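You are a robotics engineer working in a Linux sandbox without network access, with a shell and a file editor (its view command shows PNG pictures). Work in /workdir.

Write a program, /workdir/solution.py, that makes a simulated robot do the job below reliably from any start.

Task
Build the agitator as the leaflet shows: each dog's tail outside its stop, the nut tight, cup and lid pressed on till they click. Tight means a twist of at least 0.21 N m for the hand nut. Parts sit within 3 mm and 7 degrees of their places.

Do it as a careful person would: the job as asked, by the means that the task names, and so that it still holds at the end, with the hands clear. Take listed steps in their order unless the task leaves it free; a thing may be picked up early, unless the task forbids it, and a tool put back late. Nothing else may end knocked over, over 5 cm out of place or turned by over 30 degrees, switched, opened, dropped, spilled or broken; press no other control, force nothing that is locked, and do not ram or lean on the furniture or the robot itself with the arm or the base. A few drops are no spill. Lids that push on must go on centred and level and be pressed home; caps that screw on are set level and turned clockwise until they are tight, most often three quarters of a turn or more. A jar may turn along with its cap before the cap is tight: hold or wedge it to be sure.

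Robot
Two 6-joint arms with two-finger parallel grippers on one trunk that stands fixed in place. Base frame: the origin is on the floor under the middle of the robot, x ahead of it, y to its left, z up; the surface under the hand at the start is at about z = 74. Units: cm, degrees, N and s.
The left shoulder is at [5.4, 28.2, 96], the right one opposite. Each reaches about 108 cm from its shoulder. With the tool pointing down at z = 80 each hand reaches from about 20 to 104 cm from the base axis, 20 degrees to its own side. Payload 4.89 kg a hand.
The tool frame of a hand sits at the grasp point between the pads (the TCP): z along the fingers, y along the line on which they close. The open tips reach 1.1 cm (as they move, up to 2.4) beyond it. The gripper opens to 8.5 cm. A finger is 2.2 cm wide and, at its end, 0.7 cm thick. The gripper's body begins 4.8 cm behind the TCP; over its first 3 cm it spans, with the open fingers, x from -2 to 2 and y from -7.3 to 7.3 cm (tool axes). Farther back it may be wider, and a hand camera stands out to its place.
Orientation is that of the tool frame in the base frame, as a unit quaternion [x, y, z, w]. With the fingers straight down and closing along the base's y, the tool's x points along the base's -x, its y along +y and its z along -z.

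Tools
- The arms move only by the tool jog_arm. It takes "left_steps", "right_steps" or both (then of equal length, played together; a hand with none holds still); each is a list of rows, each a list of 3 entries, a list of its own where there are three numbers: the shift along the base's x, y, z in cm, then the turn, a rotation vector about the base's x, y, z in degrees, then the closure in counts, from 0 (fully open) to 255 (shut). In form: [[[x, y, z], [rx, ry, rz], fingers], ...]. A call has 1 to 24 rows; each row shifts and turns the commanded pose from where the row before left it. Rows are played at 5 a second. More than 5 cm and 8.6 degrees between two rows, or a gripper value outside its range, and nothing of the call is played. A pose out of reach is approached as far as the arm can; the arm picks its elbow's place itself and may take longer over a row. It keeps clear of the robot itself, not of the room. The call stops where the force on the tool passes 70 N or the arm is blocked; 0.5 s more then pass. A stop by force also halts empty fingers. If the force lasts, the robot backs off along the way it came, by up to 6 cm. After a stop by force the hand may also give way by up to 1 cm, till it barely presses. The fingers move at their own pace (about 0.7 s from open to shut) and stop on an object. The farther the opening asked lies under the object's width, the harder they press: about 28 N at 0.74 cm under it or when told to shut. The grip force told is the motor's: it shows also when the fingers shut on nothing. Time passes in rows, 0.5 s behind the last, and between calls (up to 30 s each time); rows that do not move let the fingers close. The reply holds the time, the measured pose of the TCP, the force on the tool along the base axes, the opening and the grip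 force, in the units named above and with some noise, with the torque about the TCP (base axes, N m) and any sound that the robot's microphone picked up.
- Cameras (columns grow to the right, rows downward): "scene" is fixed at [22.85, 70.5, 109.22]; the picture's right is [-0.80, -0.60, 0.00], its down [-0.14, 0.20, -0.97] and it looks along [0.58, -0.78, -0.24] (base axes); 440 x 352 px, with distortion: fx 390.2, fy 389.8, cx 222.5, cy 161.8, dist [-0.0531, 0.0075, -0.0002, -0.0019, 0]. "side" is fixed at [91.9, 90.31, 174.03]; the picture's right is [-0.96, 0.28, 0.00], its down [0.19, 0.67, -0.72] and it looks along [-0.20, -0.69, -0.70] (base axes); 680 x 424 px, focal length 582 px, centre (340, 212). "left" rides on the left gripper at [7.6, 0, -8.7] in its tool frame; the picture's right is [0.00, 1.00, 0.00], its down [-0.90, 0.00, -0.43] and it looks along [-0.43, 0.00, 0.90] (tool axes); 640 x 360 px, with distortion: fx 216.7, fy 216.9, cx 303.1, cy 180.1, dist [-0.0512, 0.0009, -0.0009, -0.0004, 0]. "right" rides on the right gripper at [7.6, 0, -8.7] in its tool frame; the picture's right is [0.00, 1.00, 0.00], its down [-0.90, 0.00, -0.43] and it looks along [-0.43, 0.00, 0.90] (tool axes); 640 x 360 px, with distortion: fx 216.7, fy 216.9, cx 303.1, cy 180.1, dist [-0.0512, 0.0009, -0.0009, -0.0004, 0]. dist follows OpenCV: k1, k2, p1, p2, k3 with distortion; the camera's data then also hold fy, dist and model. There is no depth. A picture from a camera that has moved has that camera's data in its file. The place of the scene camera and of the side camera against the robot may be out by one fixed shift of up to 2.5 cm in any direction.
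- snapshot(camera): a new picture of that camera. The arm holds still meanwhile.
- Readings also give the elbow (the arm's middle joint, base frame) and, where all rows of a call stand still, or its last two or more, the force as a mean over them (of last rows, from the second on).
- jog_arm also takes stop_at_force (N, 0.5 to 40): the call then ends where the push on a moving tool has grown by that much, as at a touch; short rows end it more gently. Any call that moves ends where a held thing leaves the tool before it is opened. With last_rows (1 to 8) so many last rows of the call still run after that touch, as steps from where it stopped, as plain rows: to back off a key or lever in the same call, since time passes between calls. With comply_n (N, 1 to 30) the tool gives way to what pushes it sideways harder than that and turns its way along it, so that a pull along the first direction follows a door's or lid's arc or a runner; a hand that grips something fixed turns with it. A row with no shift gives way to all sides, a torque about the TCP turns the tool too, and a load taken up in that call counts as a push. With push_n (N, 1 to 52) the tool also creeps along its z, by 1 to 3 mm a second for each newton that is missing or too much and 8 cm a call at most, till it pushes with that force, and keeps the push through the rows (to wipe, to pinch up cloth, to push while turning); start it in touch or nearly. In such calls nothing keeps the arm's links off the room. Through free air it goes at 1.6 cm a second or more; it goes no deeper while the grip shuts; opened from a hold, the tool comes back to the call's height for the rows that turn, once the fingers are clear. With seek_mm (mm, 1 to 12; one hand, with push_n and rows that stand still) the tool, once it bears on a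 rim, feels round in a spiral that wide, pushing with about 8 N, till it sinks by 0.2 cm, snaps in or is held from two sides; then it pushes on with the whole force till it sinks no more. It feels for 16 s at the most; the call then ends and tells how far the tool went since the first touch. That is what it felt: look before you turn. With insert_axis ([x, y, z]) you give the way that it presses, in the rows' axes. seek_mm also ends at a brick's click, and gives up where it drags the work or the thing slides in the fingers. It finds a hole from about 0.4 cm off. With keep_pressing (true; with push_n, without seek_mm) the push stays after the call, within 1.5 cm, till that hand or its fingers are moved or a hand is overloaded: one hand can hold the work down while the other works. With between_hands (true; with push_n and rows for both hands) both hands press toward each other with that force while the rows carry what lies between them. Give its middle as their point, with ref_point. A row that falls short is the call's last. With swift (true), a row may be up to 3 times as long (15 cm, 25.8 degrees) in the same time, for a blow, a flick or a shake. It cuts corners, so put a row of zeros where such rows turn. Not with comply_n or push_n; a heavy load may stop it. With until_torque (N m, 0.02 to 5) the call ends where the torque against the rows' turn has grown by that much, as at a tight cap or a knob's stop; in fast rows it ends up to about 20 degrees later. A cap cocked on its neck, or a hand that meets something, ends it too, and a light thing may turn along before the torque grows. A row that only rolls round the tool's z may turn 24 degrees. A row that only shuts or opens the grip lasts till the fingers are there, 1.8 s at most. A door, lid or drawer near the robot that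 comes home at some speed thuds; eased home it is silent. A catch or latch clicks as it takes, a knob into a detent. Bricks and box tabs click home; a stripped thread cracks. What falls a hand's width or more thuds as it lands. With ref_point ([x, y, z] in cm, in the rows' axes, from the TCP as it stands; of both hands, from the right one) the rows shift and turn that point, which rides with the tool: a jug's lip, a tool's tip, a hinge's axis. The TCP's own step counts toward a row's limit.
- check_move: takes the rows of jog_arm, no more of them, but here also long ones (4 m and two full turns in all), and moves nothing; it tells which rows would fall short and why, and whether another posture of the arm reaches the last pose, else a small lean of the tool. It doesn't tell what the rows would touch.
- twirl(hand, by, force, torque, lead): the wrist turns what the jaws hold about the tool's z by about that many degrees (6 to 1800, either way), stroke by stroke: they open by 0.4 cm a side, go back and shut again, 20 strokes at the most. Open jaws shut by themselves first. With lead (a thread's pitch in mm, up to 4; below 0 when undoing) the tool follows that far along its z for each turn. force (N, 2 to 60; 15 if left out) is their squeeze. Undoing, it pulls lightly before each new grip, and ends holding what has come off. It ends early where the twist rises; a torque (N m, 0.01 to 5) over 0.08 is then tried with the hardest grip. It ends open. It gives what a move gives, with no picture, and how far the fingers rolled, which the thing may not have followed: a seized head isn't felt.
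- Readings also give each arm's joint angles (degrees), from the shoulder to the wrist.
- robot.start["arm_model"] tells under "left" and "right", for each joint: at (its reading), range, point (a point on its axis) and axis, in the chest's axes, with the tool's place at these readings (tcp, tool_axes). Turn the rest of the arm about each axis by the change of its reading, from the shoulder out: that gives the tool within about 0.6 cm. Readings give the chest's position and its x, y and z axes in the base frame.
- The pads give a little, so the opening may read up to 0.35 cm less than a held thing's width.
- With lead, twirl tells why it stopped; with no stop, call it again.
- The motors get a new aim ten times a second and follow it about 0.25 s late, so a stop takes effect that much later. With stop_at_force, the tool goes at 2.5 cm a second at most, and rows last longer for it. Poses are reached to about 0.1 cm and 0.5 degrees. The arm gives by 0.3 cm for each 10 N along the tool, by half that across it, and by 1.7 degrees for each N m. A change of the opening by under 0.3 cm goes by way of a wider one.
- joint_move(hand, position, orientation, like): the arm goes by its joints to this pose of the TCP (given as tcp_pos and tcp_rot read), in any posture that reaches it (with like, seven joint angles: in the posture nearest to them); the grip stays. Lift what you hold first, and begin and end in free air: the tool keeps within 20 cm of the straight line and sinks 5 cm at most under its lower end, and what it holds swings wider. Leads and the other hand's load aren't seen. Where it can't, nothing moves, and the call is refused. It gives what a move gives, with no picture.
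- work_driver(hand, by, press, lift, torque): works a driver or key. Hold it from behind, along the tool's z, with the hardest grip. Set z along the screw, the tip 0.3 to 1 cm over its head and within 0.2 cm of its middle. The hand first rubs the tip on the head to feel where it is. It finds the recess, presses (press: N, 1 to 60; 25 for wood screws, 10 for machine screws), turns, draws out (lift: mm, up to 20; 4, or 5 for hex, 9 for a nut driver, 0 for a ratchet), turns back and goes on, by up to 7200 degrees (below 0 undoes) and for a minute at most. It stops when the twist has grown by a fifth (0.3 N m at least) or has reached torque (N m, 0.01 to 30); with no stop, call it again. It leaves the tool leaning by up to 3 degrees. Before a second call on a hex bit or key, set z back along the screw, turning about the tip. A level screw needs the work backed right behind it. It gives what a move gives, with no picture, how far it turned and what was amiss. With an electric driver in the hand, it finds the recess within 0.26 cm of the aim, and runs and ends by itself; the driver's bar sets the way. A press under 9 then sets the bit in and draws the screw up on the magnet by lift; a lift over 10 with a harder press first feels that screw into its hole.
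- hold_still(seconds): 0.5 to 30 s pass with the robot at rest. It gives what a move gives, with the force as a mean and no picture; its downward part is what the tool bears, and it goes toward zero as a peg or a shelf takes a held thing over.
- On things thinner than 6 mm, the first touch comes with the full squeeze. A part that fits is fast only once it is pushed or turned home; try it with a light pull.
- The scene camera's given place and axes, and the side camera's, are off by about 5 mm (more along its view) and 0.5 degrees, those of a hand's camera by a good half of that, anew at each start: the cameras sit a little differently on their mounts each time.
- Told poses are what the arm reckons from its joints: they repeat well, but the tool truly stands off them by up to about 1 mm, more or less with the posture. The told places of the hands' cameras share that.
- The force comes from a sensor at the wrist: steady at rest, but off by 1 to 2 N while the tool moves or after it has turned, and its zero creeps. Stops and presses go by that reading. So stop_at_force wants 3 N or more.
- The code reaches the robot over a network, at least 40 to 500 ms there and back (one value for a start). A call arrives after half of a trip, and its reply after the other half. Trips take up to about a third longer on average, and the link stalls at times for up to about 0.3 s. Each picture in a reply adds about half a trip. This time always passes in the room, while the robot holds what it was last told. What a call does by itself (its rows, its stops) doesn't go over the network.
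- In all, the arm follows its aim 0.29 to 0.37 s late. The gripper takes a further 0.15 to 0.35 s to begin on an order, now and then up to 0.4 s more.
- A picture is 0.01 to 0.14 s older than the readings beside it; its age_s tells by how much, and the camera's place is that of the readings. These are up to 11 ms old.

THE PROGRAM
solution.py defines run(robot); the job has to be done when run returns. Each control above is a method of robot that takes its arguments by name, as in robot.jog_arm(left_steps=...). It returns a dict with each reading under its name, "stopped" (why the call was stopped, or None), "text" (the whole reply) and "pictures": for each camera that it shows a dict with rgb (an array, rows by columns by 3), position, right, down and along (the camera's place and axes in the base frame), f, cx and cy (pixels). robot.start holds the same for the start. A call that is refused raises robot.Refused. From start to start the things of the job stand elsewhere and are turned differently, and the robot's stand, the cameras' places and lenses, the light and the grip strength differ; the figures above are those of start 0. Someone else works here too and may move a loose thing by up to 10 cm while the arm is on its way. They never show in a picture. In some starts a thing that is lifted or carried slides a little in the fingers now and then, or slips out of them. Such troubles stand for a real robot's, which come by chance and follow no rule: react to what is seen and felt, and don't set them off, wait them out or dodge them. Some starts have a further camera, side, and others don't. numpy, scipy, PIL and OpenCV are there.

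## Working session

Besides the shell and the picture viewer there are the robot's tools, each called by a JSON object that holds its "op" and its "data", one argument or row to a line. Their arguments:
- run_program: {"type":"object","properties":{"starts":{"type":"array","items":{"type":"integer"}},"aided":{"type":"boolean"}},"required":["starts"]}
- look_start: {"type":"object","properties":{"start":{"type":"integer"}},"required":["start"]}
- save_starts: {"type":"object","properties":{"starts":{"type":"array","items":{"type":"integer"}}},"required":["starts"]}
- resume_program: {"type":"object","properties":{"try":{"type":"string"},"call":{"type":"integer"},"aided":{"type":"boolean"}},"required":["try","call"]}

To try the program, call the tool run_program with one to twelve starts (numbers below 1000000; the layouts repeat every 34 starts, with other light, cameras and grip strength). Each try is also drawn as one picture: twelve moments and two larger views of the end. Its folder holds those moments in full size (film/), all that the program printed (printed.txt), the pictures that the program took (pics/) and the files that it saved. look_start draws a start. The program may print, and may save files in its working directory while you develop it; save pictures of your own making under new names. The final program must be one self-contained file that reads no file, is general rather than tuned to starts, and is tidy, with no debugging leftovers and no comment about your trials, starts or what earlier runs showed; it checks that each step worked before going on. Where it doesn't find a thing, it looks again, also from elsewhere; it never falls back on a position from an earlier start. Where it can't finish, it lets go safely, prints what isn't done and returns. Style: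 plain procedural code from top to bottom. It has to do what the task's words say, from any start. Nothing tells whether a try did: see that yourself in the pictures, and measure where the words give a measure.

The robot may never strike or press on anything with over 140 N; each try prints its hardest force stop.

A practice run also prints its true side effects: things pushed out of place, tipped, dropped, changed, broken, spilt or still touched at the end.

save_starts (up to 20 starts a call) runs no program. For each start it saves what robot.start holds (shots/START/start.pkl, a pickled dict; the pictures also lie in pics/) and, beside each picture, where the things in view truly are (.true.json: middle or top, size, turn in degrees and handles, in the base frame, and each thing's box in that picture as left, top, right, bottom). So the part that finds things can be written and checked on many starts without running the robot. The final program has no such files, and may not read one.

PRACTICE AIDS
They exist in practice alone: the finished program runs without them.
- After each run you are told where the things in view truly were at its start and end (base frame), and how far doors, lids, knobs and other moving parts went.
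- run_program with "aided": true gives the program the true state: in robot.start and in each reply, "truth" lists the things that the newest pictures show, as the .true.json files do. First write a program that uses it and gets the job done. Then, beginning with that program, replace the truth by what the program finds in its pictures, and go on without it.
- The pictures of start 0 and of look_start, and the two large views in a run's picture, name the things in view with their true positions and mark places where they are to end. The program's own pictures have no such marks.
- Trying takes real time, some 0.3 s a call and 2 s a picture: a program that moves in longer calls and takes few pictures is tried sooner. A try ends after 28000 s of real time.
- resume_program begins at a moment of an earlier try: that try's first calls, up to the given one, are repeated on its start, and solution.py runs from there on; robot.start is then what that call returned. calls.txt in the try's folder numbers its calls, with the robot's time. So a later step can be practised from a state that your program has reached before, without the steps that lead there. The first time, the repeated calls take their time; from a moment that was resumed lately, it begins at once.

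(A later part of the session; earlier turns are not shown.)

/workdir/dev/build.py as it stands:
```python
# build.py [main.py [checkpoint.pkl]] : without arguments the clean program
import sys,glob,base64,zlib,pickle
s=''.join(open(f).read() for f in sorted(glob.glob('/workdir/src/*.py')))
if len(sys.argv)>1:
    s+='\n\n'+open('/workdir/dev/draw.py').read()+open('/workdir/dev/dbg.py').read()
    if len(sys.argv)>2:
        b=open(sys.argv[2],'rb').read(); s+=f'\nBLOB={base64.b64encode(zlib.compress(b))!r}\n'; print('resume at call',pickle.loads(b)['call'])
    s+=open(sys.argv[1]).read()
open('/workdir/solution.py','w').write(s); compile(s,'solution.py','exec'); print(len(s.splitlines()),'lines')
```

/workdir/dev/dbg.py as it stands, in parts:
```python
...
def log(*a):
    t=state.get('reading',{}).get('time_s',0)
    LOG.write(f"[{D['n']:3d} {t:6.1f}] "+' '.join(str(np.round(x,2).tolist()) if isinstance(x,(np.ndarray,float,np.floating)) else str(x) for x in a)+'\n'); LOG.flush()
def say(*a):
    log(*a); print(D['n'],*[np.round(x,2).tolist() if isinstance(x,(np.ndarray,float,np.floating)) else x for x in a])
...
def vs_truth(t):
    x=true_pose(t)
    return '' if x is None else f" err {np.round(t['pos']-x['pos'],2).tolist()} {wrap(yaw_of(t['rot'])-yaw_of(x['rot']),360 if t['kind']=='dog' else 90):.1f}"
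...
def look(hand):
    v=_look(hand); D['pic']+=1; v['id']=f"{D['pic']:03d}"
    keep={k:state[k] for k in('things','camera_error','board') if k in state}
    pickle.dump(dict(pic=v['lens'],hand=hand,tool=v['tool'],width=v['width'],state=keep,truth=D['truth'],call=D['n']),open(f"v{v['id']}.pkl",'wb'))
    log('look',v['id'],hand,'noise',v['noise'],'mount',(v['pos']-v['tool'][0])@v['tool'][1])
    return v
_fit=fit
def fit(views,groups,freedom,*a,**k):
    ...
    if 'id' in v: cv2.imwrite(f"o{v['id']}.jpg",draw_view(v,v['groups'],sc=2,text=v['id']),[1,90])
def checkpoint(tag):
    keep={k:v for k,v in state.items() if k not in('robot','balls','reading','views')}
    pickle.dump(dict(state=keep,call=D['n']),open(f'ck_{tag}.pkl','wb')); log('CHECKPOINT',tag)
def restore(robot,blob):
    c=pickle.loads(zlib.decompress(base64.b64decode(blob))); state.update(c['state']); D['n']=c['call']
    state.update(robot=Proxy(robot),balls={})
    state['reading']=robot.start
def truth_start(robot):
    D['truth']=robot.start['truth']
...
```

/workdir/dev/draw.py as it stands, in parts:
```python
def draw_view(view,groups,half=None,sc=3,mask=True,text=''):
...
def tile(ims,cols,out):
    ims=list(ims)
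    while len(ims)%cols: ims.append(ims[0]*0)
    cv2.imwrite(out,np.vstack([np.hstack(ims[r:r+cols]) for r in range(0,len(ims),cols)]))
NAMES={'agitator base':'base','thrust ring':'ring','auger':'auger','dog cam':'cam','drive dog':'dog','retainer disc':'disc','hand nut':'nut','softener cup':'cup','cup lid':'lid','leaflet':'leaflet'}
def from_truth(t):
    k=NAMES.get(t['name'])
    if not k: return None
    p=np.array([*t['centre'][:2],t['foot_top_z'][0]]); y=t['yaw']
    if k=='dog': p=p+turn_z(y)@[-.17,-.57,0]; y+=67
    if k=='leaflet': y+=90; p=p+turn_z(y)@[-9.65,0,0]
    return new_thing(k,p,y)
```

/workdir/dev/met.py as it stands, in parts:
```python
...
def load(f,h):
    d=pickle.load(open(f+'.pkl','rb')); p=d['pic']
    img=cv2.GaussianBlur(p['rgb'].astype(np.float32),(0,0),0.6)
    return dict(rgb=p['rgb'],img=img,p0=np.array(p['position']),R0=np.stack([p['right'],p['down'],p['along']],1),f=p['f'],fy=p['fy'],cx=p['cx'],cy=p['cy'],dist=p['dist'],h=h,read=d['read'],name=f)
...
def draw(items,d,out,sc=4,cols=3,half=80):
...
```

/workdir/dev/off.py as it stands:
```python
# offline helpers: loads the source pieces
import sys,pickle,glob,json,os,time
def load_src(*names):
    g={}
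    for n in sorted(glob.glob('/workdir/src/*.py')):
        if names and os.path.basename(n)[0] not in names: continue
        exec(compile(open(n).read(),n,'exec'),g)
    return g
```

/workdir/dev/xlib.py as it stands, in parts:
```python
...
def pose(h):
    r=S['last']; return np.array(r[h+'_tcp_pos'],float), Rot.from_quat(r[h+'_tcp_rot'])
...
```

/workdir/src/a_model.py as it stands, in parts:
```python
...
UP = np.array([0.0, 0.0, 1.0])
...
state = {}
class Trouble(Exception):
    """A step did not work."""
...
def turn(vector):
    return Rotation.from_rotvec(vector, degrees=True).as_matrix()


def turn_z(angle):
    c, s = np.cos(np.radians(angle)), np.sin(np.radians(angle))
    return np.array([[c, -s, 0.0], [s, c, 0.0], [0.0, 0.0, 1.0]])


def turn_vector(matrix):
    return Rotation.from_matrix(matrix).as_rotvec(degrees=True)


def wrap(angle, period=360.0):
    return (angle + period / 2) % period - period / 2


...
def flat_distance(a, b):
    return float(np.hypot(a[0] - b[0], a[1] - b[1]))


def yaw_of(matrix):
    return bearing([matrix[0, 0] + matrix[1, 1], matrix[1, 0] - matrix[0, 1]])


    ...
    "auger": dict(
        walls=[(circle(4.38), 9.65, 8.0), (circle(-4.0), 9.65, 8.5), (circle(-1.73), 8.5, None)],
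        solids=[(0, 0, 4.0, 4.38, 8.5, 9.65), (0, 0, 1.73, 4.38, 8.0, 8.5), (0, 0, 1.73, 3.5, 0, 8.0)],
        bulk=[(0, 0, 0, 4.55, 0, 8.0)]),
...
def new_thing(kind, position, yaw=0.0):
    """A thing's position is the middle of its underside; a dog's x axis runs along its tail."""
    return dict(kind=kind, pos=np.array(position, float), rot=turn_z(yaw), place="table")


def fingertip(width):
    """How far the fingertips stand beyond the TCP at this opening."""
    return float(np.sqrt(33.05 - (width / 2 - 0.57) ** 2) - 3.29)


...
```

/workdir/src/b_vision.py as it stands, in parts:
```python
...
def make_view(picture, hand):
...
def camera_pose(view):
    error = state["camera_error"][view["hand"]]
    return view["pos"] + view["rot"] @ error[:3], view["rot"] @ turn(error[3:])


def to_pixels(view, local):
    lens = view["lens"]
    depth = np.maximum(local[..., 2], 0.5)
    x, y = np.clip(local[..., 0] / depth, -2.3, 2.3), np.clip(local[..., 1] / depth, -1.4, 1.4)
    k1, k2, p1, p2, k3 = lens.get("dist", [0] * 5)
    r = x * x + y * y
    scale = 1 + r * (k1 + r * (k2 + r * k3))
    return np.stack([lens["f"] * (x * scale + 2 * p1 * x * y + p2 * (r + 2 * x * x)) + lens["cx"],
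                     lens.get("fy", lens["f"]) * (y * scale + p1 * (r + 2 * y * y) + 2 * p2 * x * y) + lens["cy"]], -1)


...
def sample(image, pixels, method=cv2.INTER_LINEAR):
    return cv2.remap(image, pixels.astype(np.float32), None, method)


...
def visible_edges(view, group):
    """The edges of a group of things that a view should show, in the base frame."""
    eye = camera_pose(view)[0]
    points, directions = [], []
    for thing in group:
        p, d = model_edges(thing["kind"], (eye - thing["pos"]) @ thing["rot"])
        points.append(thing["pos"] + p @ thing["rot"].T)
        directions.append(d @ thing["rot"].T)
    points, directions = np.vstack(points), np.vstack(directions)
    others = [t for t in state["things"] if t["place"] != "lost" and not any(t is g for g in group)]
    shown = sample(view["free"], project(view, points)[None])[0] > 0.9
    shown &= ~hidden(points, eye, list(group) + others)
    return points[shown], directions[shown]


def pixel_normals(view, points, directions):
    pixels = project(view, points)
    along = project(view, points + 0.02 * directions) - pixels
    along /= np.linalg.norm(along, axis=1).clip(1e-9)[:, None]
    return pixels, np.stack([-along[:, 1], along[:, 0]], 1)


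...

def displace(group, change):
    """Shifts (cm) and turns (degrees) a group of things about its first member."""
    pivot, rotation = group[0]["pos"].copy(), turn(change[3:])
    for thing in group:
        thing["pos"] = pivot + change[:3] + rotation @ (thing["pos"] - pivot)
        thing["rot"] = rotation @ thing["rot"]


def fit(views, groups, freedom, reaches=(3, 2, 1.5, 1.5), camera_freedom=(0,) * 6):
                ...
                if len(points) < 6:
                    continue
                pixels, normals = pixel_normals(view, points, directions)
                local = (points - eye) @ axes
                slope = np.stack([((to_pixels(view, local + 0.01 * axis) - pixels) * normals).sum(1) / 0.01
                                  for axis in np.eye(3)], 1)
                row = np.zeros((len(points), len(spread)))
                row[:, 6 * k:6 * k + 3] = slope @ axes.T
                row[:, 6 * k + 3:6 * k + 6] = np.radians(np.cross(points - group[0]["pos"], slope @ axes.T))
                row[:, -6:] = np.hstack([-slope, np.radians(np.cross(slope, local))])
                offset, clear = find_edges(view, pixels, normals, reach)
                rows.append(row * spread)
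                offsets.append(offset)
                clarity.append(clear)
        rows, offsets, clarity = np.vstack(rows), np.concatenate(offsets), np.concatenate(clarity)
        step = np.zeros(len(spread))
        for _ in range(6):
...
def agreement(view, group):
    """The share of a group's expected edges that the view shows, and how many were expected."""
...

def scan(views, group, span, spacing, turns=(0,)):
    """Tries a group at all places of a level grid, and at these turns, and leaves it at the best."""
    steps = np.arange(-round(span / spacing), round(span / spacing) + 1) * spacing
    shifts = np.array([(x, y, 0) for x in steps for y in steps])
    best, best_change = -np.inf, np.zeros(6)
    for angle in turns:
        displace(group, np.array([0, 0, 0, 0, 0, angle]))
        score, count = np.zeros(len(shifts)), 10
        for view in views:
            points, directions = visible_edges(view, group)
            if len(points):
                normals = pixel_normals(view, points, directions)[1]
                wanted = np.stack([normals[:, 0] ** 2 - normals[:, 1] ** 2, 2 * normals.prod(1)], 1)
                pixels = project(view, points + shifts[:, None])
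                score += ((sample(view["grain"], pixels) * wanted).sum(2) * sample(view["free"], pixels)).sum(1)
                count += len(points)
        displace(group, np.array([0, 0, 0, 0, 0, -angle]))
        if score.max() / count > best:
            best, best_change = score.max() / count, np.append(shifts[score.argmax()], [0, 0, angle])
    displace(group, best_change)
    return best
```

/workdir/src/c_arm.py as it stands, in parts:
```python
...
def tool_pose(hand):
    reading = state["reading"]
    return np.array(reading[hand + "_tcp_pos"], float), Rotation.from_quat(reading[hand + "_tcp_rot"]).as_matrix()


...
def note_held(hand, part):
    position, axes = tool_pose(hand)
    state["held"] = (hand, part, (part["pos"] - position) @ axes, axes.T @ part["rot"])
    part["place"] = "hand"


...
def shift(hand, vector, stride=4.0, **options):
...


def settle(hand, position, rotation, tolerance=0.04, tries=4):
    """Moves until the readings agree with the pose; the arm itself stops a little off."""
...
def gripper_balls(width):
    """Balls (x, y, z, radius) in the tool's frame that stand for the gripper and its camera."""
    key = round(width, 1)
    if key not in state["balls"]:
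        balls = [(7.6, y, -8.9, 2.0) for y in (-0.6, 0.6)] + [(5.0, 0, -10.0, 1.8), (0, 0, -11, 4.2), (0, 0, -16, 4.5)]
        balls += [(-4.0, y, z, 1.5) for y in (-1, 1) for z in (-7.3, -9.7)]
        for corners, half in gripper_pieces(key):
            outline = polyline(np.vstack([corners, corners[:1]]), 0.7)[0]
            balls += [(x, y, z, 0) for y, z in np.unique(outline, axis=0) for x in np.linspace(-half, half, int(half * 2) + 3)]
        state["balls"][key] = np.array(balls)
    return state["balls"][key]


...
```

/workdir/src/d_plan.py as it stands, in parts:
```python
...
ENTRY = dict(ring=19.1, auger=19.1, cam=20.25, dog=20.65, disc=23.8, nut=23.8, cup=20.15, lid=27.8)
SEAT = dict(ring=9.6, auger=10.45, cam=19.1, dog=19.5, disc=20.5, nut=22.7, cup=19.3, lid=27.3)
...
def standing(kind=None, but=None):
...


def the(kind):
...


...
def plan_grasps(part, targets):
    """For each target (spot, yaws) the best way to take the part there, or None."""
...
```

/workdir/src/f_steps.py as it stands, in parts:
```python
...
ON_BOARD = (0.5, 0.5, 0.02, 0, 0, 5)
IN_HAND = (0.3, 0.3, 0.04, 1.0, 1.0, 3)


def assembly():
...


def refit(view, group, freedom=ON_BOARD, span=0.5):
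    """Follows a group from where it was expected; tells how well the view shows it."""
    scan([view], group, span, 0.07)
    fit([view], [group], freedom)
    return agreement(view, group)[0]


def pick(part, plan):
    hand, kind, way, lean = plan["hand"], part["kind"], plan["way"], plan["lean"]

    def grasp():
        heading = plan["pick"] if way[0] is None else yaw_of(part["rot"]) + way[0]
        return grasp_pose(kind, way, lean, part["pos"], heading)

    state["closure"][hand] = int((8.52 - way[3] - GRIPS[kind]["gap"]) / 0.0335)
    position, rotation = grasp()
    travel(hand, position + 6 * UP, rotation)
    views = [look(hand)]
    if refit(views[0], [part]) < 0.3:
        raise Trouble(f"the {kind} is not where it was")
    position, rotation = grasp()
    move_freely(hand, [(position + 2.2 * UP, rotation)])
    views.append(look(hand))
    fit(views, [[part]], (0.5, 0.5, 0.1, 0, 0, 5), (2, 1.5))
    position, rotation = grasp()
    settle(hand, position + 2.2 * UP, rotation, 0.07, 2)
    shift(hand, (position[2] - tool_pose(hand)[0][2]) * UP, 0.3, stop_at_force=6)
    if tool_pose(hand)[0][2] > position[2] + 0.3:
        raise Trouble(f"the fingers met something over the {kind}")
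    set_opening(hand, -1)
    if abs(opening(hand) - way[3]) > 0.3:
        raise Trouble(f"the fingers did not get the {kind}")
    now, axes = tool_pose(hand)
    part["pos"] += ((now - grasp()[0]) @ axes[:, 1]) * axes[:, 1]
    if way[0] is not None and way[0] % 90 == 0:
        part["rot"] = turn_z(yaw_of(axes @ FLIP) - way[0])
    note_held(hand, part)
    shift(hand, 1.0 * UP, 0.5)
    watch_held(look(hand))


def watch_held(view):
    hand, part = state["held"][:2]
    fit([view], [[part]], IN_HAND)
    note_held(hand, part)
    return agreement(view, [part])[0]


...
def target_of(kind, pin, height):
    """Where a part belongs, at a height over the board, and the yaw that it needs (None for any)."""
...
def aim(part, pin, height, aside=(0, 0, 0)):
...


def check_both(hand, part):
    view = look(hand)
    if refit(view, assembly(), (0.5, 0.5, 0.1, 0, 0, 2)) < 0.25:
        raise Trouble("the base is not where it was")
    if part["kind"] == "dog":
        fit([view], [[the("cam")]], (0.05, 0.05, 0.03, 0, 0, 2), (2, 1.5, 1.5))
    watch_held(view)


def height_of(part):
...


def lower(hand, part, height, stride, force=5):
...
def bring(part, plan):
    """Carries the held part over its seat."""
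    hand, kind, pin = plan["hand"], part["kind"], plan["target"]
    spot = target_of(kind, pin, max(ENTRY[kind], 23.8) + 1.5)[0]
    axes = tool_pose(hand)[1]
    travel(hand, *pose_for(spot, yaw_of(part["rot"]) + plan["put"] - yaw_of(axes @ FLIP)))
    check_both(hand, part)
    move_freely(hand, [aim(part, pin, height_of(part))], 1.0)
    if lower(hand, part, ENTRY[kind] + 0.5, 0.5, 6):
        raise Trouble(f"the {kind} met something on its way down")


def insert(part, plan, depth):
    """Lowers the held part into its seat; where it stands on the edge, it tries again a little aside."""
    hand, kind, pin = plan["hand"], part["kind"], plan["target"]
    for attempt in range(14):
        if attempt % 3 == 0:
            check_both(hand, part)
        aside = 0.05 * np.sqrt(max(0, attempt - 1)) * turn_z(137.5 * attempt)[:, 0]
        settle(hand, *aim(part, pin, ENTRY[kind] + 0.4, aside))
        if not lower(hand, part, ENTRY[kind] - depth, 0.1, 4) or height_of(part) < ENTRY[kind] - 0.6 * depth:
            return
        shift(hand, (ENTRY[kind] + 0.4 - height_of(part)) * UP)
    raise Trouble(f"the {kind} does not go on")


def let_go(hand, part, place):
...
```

View /workdir/m.png

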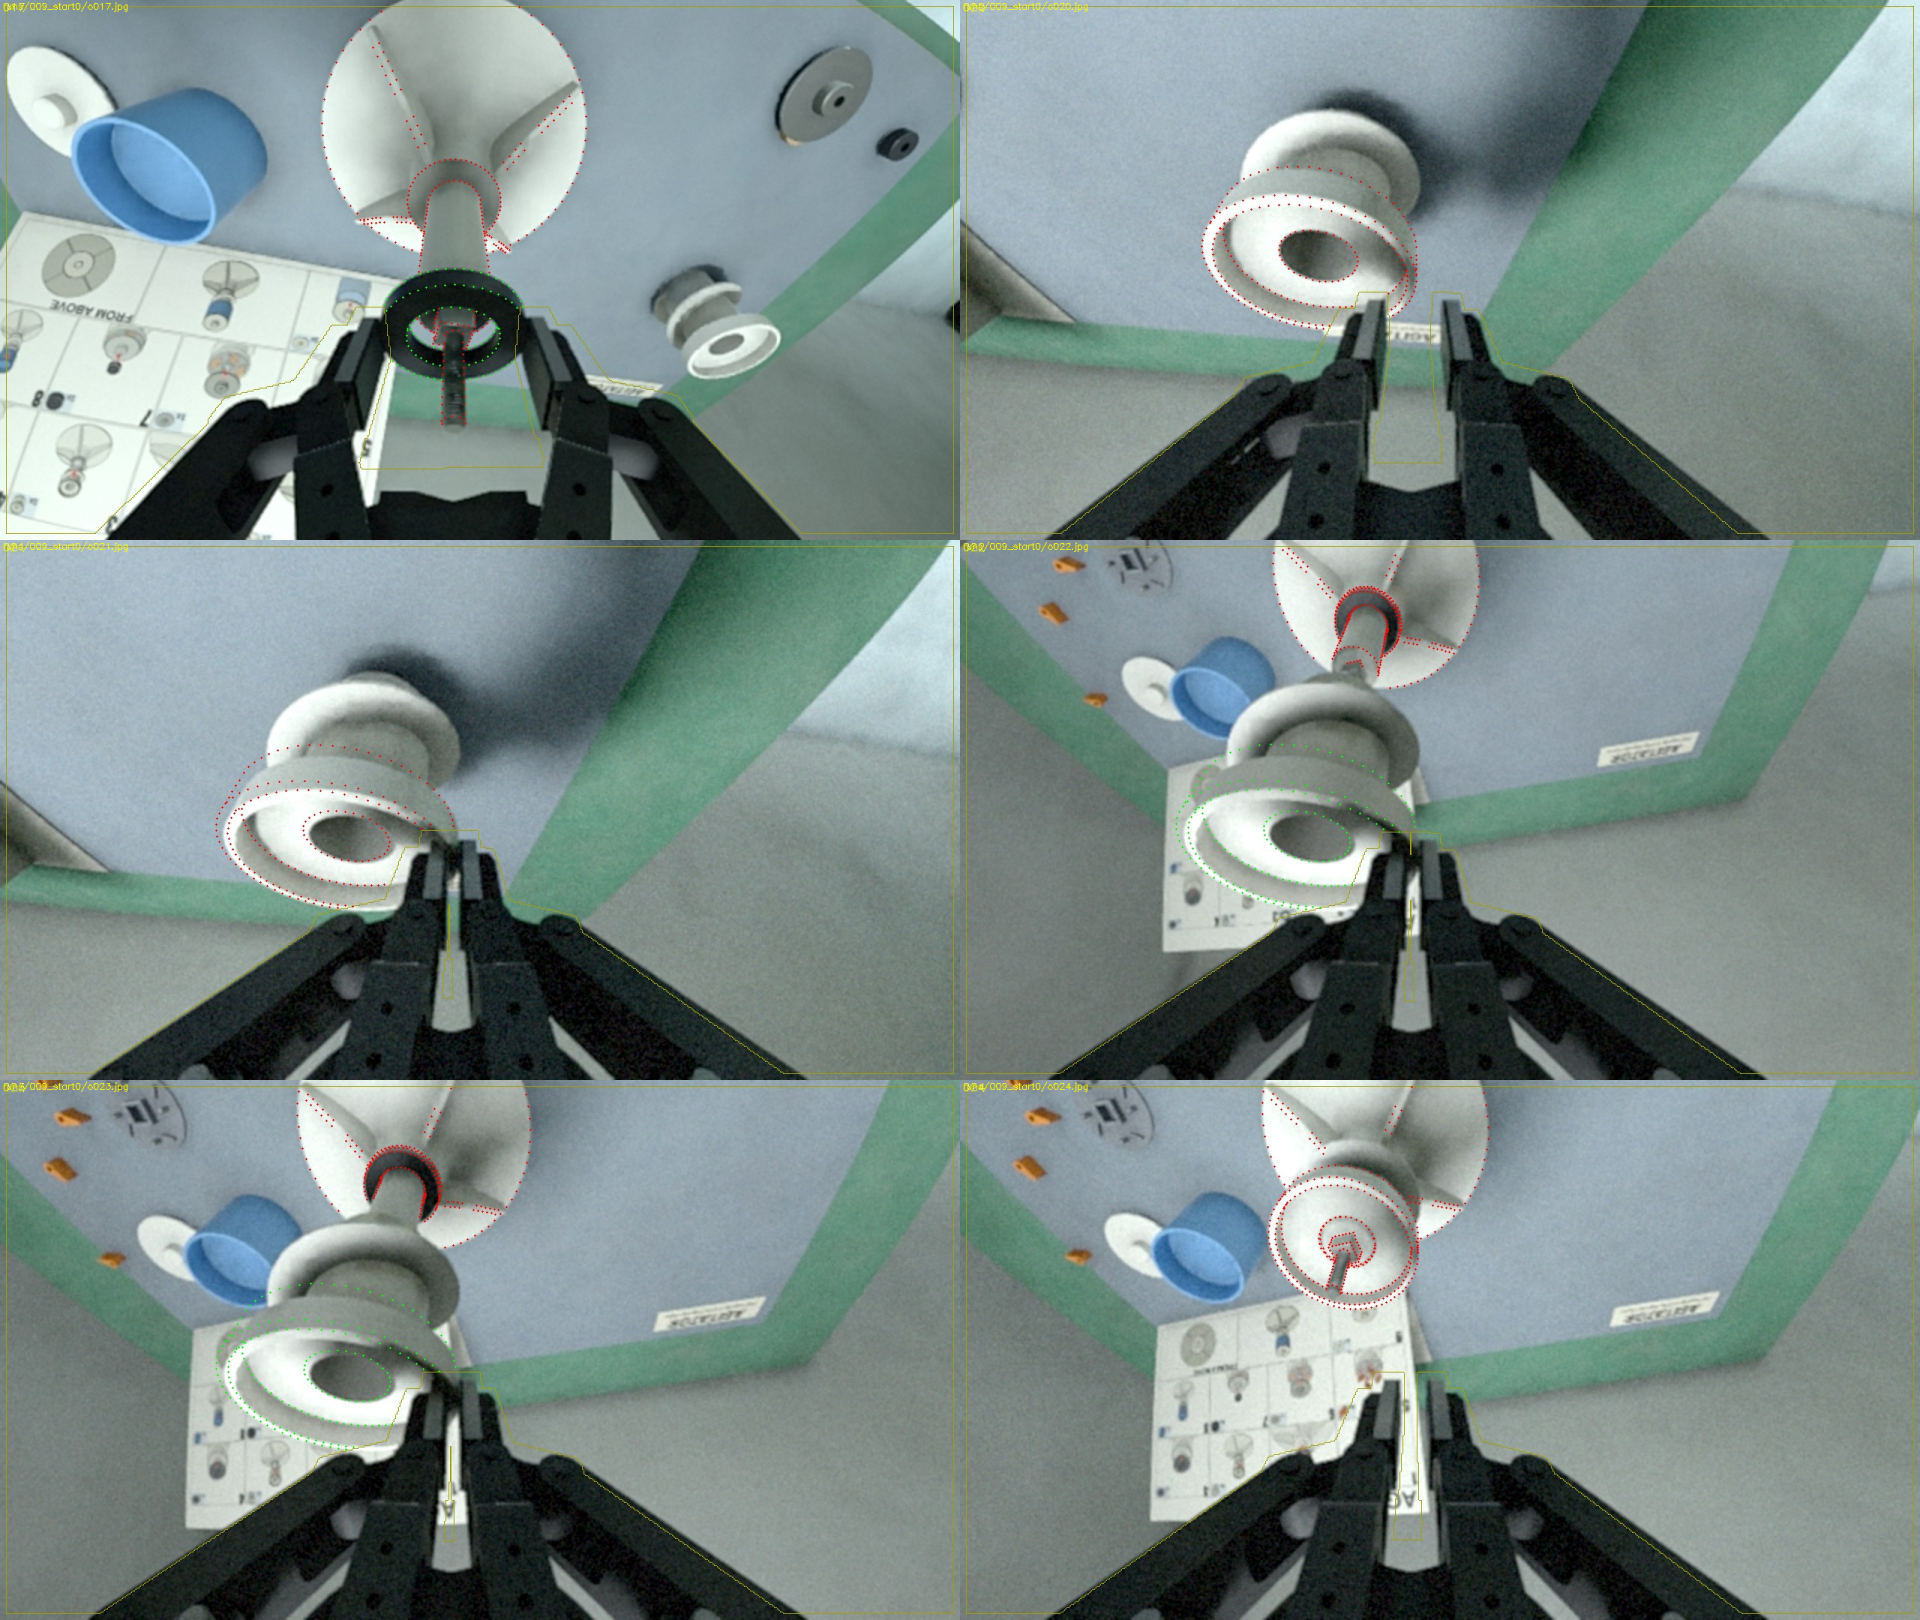

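```bash
cd /workdir && python - <<'EOF'
s=open('src/b_vision.py').read()
s=s.replace('''def displace(group, change):
    """Shifts (cm) and turns (degrees) a group of things about its first member."""
    pivot, rotation = group[0]["pos"].copy(), turn(change[3:])
''','''def pivot_of(group):
    """A group turns about its first member, a held part about the place where it is gripped."""
    return group[0]["pos"] + (group[0]["rot"] @ group[0]["grip"] if group[0]["place"] == "hand" else 0)


def displace(group, change):
    """Shifts (cm) and turns (degrees) a group of things."""
    pivot, rotation = pivot_of(group), turn(change[3:])
''')
s=s.replace('np.cross(points - group[0]["pos"], slope @ axes.T)','np.cross(points - pivot_of(group), slope @ axes.T)')
i=s.index('def scan(')
s=s[:i]+'''def scan(views, group, changes):
    """A rough score for each of many small changes of a group's pose."""
    pivot, score, count = pivot_of(group), np.zeros(len(changes)), 15
    rotations = turn(changes[:, 3:]).transpose(0, 2, 1) if changes[:, 3:].any() else np.eye(3)
    for view in views:
        points, directions = (a[::1 + len(a) // 90] for a in visible_edges(view, group))
        if len(points) < 6:
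            continue
        normals = pixel_normals(view, points, directions)[1]
        wanted = np.stack([normals[:, 0] ** 2 - normals[:, 1] ** 2, 2 * normals.prod(1)], 1)
        eye, axes = camera_pose(view)
        local = (points - pivot) @ (rotations @ axes) + ((pivot - eye + changes[:, :3]) @ axes)[:, None]
        pixels = to_pixels(view, local.astype(np.float32))
        score += ((sample(view["grain"], pixels) * wanted).sum(2) * sample(view["free"], pixels)).sum(1)
        count += len(points)
    return score / count


def level_grid(span, spacing):
    steps = np.arange(-round(span / spacing), round(span / spacing) + 1) * spacing
    return np.array([(x, y, 0, 0, 0, 0) for x in steps for y in steps], float)


def follow(view, group, changes, freedom, tries=1):
    """Fits a group from where it was expected and from the likeliest changes; keeps the best."""
    score, starts = scan([view], group, changes), [np.zeros(6)]
    scale = np.ptp(changes, axis=0).clip(1e-6)
    for _ in range(tries):
        starts.append(changes[score.argmax()])
        score[np.linalg.norm((changes - starts[-1]) / scale, axis=1) < 0.25] = -1
    results = []
    for start in starts:
        trial = [dict(thing) for thing in group]
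        displace(trial, start)
        fit([view], [trial], freedom)
        results.append((agreement(view, trial)[0] - 0.02 * start.any(), trial))
    for thing, found in zip(group, max(results, key=lambda result: result[0])[1]):
        thing.update(found)
    return agreement(view, group)[0]
'''
s=s.replace('''not any(t is g for g in group)]''','''all(t["name"] != g["name"] for g in group)]''')
s=s.replace('''    k1, k2, p1, p2, k3 = lens.get("dist", [0] * 5)''','''    k1, k2, p1, p2, k3 = map(float, lens.get("dist", [0] * 5))''')
open('src/b_vision.py','w').write(s)
s=open('src/a_model.py').read()
s=s.replace('''    return dict(kind=kind, pos=''','''    state["named"] = state.get("named", 0) + 1
    return dict(name=state["named"], kind=kind, pos=''')
open('src/a_model.py','w').write(s)
s=open('src/c_arm.py').read()
s=s.replace('''        balls += [(-4.0, y, z, 1.5) for y in (-1, 1) for z in (-7.3, -9.7)]
''','''        balls += [(-4.0, y, z, 1.5) for y in (-1, 1) for z in (-7.3, -9.7)]
        balls += [(x, y, -5.7, 0.9) for x in (-2, -1, 0, 1, 2) for y in (-2, -1, 0, 1, 2)]
''')
open('src/c_arm.py','w').write(s)
s=open('src/f_steps.py').read()
s=s.replace('''IN_HAND = (0.3, 0.3, 0.04, 1.0, 1.0, 3)
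''','''IN_HAND = (0.2, 0.2, 0.04, 1.5, 1.5, 3)
NEARBY = level_grid(0.6, 0.06)
''')
i=s.index('def refit'); j=s.index('def pick')
s=s[:i]+s[j:]
s=s.replace('refit(views[0], [part]) < 0.3','follow(views[0], [part], NEARBY, ON_BOARD) < 0.3')
s=s.replace('''    fit(views, [[part]], (0.5, 0.5, 0.1, 0, 0, 5), (2, 1.5))
''','''    fit(views, [[part]], (0.5, 0.5, 0.1, 0, 0, 5), (2, 1.5))
    if agreement(views[1], [part])[0] < 0.25:
        raise Trouble(f"the {kind} is not where it was")
''')
s=s.replace('''    note_held(hand, part)
    shift(hand, 1.0 * UP, 0.5)
''','''    part["grip"] = (now + (fingertip(way[3]) - 0.4) * axes[:, 2] - part["pos"]) @ part["rot"]
    note_held(hand, part)
    shift(hand, 1.0 * UP, 0.5)
''')
s=s.replace('''    fit([view], [[part]], IN_HAND)
    note_held(hand, part)
    return agreement(view, [part])[0]
''','''    axes = tool_pose(hand)[1]
    slips = np.random.default_rng(0).normal(size=(2500, 6)) * (0.12, 0.03, 0.08, 1.0, 2.5, 3.0)
    seen = follow(view, [part], np.hstack([slips[:, :3] @ axes.T, slips[:, 3:] @ axes.T]), IN_HAND, 3)
    note_held(hand, part)
    return seen
''')
s=s.replace('refit(view, assembly(), (0.5, 0.5, 0.1, 0, 0, 2))','follow(view, assembly(), NEARBY, (0.5, 0.5, 0.1, 0, 0, 2))')
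s=s.replace('''        settle(hand, *aim(part, pin, ENTRY[kind] + 0.4, aside))''','''        settle(hand, *aim(part, pin, ENTRY[kind] + 0.4, aside), 0.04 if kind == "dog" else 0.06)''')
open('src/f_steps.py','w').write(s)
s=open('dev/dbg.py').read()
i=s.index('_fit=fit'); j=s.index('def checkpoint')
s=s[:i]+'''def report(views,groups,before):
    for g,(p,r) in zip(groups,before):
        t=g[0]; log('fit',views[-1].get('id'),t['kind'],t['place'],'by',t['pos']-p,np.round(turn_vector(t['rot']@r.T),1),'at',t['pos'],np.round(turn_vector(t['rot']@turn_z(-yaw_of(t['rot'])))[:2],1),round(yaw_of(t['rot']),1),'agree',np.array(agreement(views[-1],g)),vs_truth(t))
    v=views[-1]; v.setdefault('groups',[]); v['groups']+=[g for g in groups if not any(g[0] is x[0] for x in v['groups'])]
    if 'id' in v: cv2.imwrite(f"o{v['id']}.jpg",draw_view(v,v['groups'],sc=2,text=v['id']),[1,90])
_fit=fit; _follow=follow
def fit(views,groups,freedom,*a,**k):
    before=[(g[0]['pos'].copy(),g[0]['rot'].copy()) for g in groups]; _fit(views,groups,freedom,*a,**k)
    if not D.get('quiet'): report(views,groups,before)
def follow(view,group,*a,**k):
    before=[(group[0]['pos'].copy(),group[0]['rot'].copy())]; q=D.get('quiet'); D['quiet']=1; r=_follow(view,group,*a,**k); D['quiet']=q
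    if not q: report([view],[group],before)
    return r
'''+s[j:]
s=s.replace('''    state['reading']=robot.start
def truth_start''','''    state['reading']=robot.start; D['truth']=robot.start.get('truth')
    for i,t in enumerate(state['things']): t.setdefault('name',100+i)
def truth_start''')
s=s.replace("""{wrap(yaw_of(t['rot'])-yaw_of(x['rot']),360 if t['kind']=='dog' else 90):.1f}\"""","""{wrap(yaw_of(t['rot'])-yaw_of(x['rot']),360 if t['kind']=='dog' else 90):.1f} tilt {x['tilt']}\"""")
open('dev/dbg.py','w').write(s)
s=open('dev/draw.py').read()
s=s.replace("    return new_thing(k,p,y)","    return dict(new_thing(k,p,y),tilt=t['tilt'])")
open('dev/draw.py','w').write(s)
EOF
cat > dev/vl.py <<'EOF'
# loads saved views for offline work
import sys; sys.path.insert(0,'/workdir/dev')
from off import *
G=load_src(); exec(open('/workdir/dev/draw.py').read(),G); globals().update(G)
def VL(run,i,setstate=True):
    d=pickle.load(open(glob.glob(f'/workdir/runs/{run:03d}_*')[0]+f'/v{i:03d}.pkl','rb'))
    if setstate:
        state.update(d['state'])
        for k,t in enumerate(state['things']): t.setdefault('name',100+k)
    h=d['hand']; state['reading']={h+'_tcp_pos':d['tool'][0],h+'_tcp_rot':Rotation.from_matrix(d['tool'][1]).as_quat(),h+'_gripper_width':d['width']}
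    v=make_view(d['pic'],h); v['truth']=d['truth']; v['id']=f'{run}/{i}'; return v
def desc(t): return f"{t['kind']} {t['pos'].round(2)} tilt {turn_vector(t['rot']@turn_z(-yaw_of(t['rot'])))[:2].round(1)} yaw {yaw_of(t['rot']):.1f}"
EOF
cat > dev/t4.py <<'EOF'
from vl import *
ims=[]
for i in (21,22,23):
    v=VL(9,i); p=the('auger'); now,axes=v['tool']
    p['grip']=(now+2*axes[:,2]-p['pos'])@p['rot']; note_held('left',p); t0=time.time()
    print(watch_held(v),desc(p),time.time()-t0,[x for x in v['truth'] if x['name']=='auger']); ims.append(draw_view(v,[[p]],110,3))
tile(ims,3,'m.png')
EOF
python dev/t4.py
```

```text
0.6978415278689302 auger [93.26 27.39 75.83] tilt [-1.2 -0.4] yaw -90.0 0.12777209281921387 [{'name': 'auger', 'centre': [93.3, 27.4, 80.8], 'size': [9.1, 9.1, 9.7], 'yaw': -87.0, 'tilt': 1, 'foot_top_z': [75.8, 85.7]}]
0.6788860229332517 auger [ 82.73  -3.42 100.11] tilt [-0.5  1.8] yaw -109.7 0.1422109603881836 [{'name': 'auger', 'centre': [83.0, -3.5, 105.0], 'size': [9.1, 9.1, 9.7], 'yaw': -109.0, 'tilt': 2, 'foot_top_z': [99.9, 110.1]}]
0.6892692442695959 auger [82.84 -3.54 94.38] tilt [-1.   1.8] yaw -109.6 0.15417027473449707 [{'name': 'auger', 'centre': [83.1, -3.6, 99.3], 'size': [9.1, 9.1, 9.7], 'yaw': -109.0, 'tilt': 2, 'foot_top_z': [94.1, 104.4]}]
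```

View /workdir/m.png

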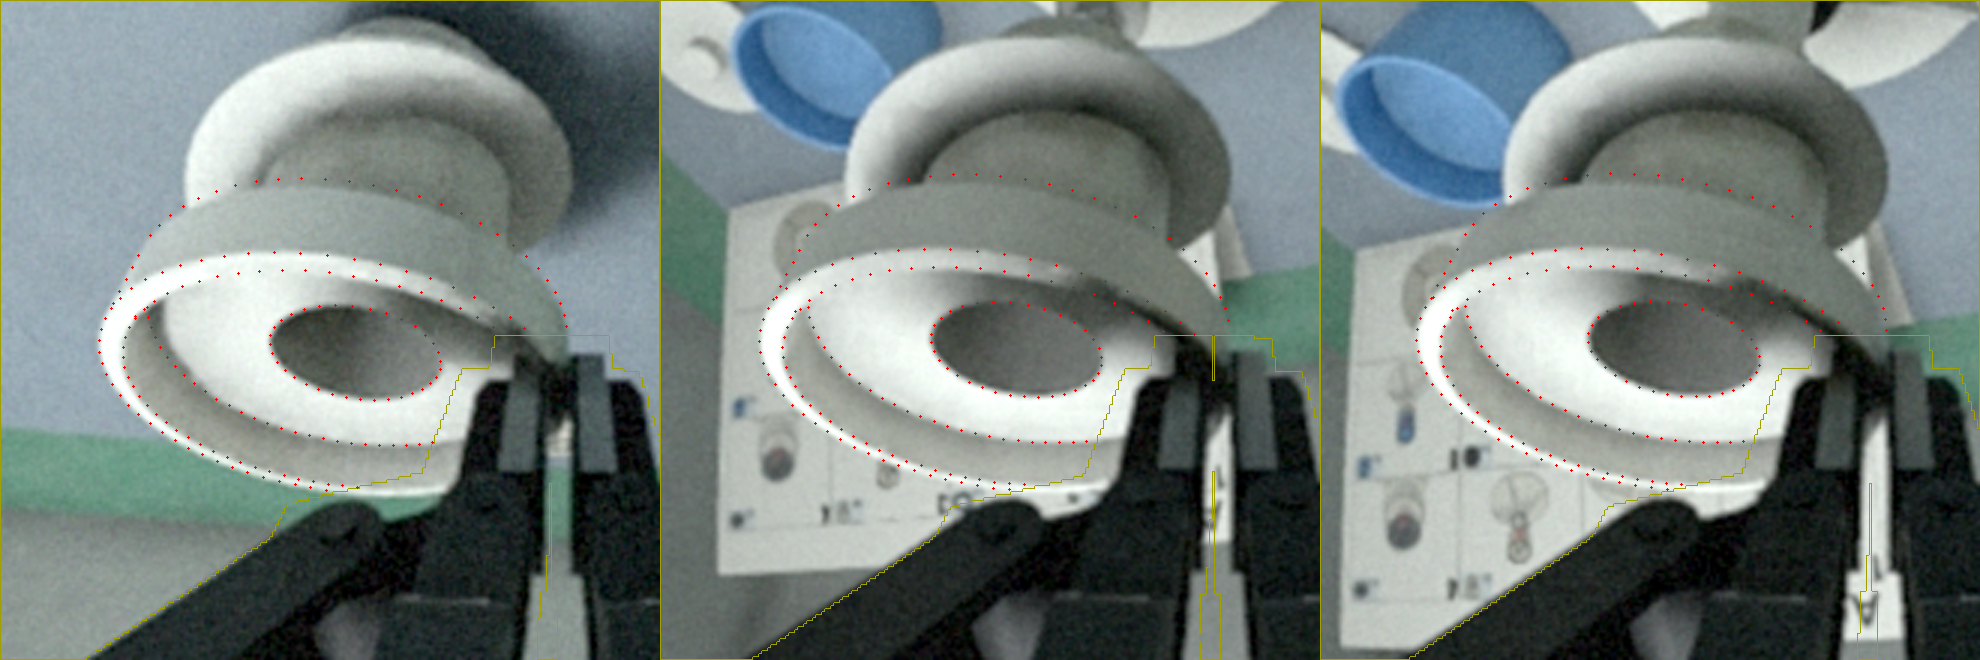

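```bash
cd /workdir && sed -i 's/(circle(4.38), 9.65, 8.0)/(circle(4.38), 9.65, 8.2)/; s/(0, 0, 1.73, 4.38, 8.0, 8.5), (0, 0, 1.73, 3.5, 0, 8.0)/(0, 0, 1.73, 4.38, 8.2, 8.5), (0, 0, 1.73, 3.3, 0, 8.2)/' src/a_model.py && cat > dev/rlib.py <<'EOF'
import itertools
def go(part,targets,depth=0.6,only=None):
    for k in range(3):
        plans=plan_grasps(part,targets); plan=min((p for p in plans if p and only in(None,p['target'])),key=lambda p:p['cost']); say(part['kind'],{a:b if not isinstance(b,float) else round(float(b),1) for a,b in plan.items()})
        try: pick(part,plan); break
        except Trouble as e:
            say('TROUBLE',e); shift(plan['hand'],12*UP); look(plan['hand'])
            c=[from_truth(x) for x in D['truth'] if NAMES.get(x['name'])==part['kind']]
            c=[x for x in c if all(flat_distance(x['pos'],t['pos'])>1 for t in standing(part['kind'],part))]
            x=min(c,key=lambda x:flat_distance(x['pos'],part['pos'])); part.update(pos=x['pos'],rot=x['rot'])
    bring(part,plan); checkpoint(part['kind']+str(only or '')+'_over'); insert(part,plan,depth); say('inserted',height_of(part)); return plan
def tr(*kinds): say([(x['name'].split()[-1],x['centre'],x['yaw'],x['tilt'],x['foot_top_z']) for x in D['truth'] if NAMES.get(x['name']) in kinds])
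def after(h,part):
    shift(h,5*UP); v=look(h); fit([v],[assembly()],ON_BOARD); fit([v],[[part]],(.1,.1,.1,0,0,5)); tr('base',part['kind'])
def seat(plan,p,z=None):
    h=plan['hand']; k=p['kind']
    lower(h,p,SEAT[k]-.4,0.1,4); say('seat',height_of(p)); let_go(h,p,'built'); p['pos']=target_of(k,plan['target'],SEAT[k])[0]; p['rot']=turn_z(yaw_of(p['rot'])); after(h,p)
def centre(k):
    b=the('base'); y=yaw_of(b['rot']); return [(b['pos']+SEAT[k]*UP,[y+90*i for i in range(4)])]
def dogs():
    used=[]
    for n in range(4-len([d for d in standing('dog') if d['place']=='built'])):
        tg=[(s,[y]) for s,y in (target_of('dog',i,SEAT['dog']) for i in range(4))]
        free=[i for i in range(4) if all(flat_distance(d['pos'],tg[i][0])>1 for d in standing('dog'))]
        ds=[d for d in standing('dog') if d['place']=='table']; P=[plan_grasps(d,tg) for d in ds]
        best=min(itertools.permutations(free),key=lambda q:sum(P[i][j]['cost'] if P[i][j] else 1000 for i,j in enumerate(q)))
        i=int(np.argmax([P[i][j]['cost'] if P[i][j] else -1 for i,j in enumerate(best)]))
        plan=go(ds[i],tg,0.5,best[i]); seat(plan,ds[i]); checkpoint(f'dog{4-len(free)}')
EOF
cat dev/rlib.py - > dev/r.py <<'EOF'
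def run(robot):
    restore(robot,BLOB)
    p=the('auger'); plan=go(p,centre('auger')); lower(plan['hand'],p,SEAT['auger']+.6,0.3,6); seat(plan,p); checkpoint('auger')
    p=the('cam'); plan=go(p,centre('cam')); seat(plan,p); checkpoint('cam')
    dogs()
EOF
python dev/build.py dev/r.py runs/009_start0/ck_ring.pkl
```

```text
resume at call 46
955 lines
```

{"op": "resume_program", "data": {
  "try": "009_start0",
  "call": 46,
  "aided": true
}}

```text
start 0: the program ran to its end; ended at 334 s after 149 calls; force stops 0; side effects: none; picture: runs/010_start0/film.png
truly, at the start (base frame, cm): agitator base middle [82.8, -3.6, 86.8], turned -92.0 degrees; thrust ring middle [72.4, 15.2, 75.3], turned -92.0 degrees; auger middle [93.0, 27.3, 79.7], turned -91.0 degrees; dog cam middle [71.8, -27.4, 75.7], turned 166.0 degrees; drive dog middle [65.7, -33.7, 75.8], turned 94.0 degrees; drive dog middle [72.5, -41.2, 75.8], turned -54.0 degrees; drive dog middle [69.5, -34.5, 75.8], turned -10.0 degrees; drive dog middle [83.0, -47.0, 75.8], turned 165.0 degrees; retainer disc middle [71.1, 25.0, 76.0], turned 134.0 degrees; hand nut middle [72.1, 36.0, 75.7], turned 169.0 degrees; softener cup middle [86.3, -24.6, 79.1], turned 174.0 degrees; cup lid middle [84.9, -36.8, 76.1], turned 0.0 degrees
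truly, at the end (base frame, cm): agitator base middle [82.8, -3.6, 86.8], turned -92.0 degrees; thrust ring middle [82.8, -3.6, 84.8], turned -105.0 degrees; auger middle [82.8, -3.6, 90.1], turned -111.0 degrees; dog cam middle [82.9, -3.6, 94.7], turned 178.0 degrees; drive dog middle [80.1, -4.1, 95.2], turned 180.0 degrees; drive dog middle [82.4, -0.9, 95.2], turned 88.0 degrees; drive dog middle [85.6, -3.1, 95.2], turned -3.0 degrees; drive dog middle [83.4, -6.4, 95.2], turned -92.0 degrees; retainer disc middle [71.1, 25.0, 76.0], turned 134.0 degrees; hand nut middle [72.1, 36.0, 75.7], turned 169.0 degrees; softener cup middle [86.3, -24.6, 79.1], turned 174.0 degrees; cup lid middle [84.9, -36.8, 76.1], turned 0.0 degrees; agitator kit board middle [90.8, -3.8, 74.9], turned -92.0 degrees; leaflet middle [107.3, -26.8, 88.2], turned -92.0 degrees
46 auger {'cost': 8.5, 'hand': 'left', 'way': (None, 0, -4.15, 0.5), 'lean': 25, 'pick': 5.6, 'put': -15.7, 'target': 0}
64 inserted 18.51
67 seat 10.44
70 [('base', [82.8, -3.6, 86.8], -92.0, 0, [74.9, 98.7]), ('auger', [82.8, -3.6, 90.1], -110.0, 0, [85.3, 95.0])]
70 cam {'cost': 5.6, 'hand': 'right', 'way': (180, 0, 0, 2.1), 'lean': 15, 'pick': 346.0, 'put': 358.1, 'target': 0}
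75 TROUBLE the cam is not where it was
77 cam {'cost': 5.8, 'hand': 'right', 'way': (180, 0, 0, 2.1), 'lean': 15, 'pick': 346.0, 'put': 358.1, 'target': 0}
92 inserted 19.65
93 seat 19.04
96 [('base', [82.8, -3.6, 86.8], -92.0, 0, [74.9, 98.7]), ('cam', [82.9, -3.6, 94.7], 179.0, 0, [93.9, 95.5])]
96 dog {'cost': 39.9, 'hand': 'right', 'way': (90, 0, 0.59, 2.38), 'lean': 10, 'pick': 251.8, 'put': 336.7, 'target': 0}
114 inserted 20.21
115 seat 19.37
118 [('base', [82.8, -3.6, 86.8], -92.0, 0, [74.9, 98.7]), ('dog', [80.1, -4.1, 95.2], 179.0, 0, [94.3, 96.1]), ('dog', [72.5, -41.2, 75.8], -54.0, 0, [74.9, 76.7]), ('dog', [69.5, -34.5, 75.8], -10.0, 0, [74.9, 76.7]), ('dog', [83.0, -47.0, 75.8], 165.0, 0, [74.9, 76.7])]
118 dog {'cost': 28.3, 'hand': 'right', 'way': (-90, 0, -0.59, 2.38), 'lean': 20, 'pick': -31.8, 'put': 336.5, 'target': 2}
138 inserted 20.34
139 seat 19.35
142 [('base', [82.8, -3.6, 86.8], -92.0, 0, [74.9, 98.7]), ('dog', [80.1, -4.1, 95.2], -180.0, 0, [94.3, 96.1]), ('dog', [72.5, -41.2, 75.8], -54.0, 0, [74.9, 76.7]), ('dog', [85.5, -3.0, 95.2], -2.0, 0, [94.3, 96.1]), ('dog', [83.0, -47.0, 75.8], 165.0, 0, [74.9, 76.7])]
142 dog {'cost': 23.5, 'hand': 'right', 'way': (-90, 0, -0.59, 2.38), 'lean': 15, 'pick': -76.2, 'put': 425.7, 'target': 3}
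159 inserted 20.19
160 seat 19.36
163 [('base', [82.8, -3.6, 86.8], -92.0, 0, [74.9, 98.7]), ('dog', [80.1, -4.2, 95.2], -178.0, 0, [94.3, 96.1]), ('dog', [82.2, -0.8, 95.2], 89.0, 0, [94.3, 96.1]), ('dog', [85.5, -3.0, 95.2], 0.0, 0, [94.3, 96.1]), ('dog', [83.0, -47.0, 75.8], 165.0, 0, [74.9, 76.7])]
163 dog {'cost': 21.9, 'hand': 'right', 'way': (90, 0, 0.59, 2.38), 'lean': 15, 'pick': -36.6, 'put': 68.6, 'target': 1}
191 inserted 20.16
192 seat 19.2
195 [('base', [82.8, -3.6, 86.8], -92.0, 0, [74.9, 98.7]), ('dog', [80.1, -4.1, 95.2], 180.0, 0, [94.3, 96.1]), ('dog', [82.4, -0.9, 95.2], 88.0, 0, [94.3, 96.1]), ('dog', [85.6, -3.1, 95.2], -3.0, 0, [94.3, 96.1]), ('dog', [83.4, -6.4, 95.2], -92.0, 0, [94.3, 96.1])]
```

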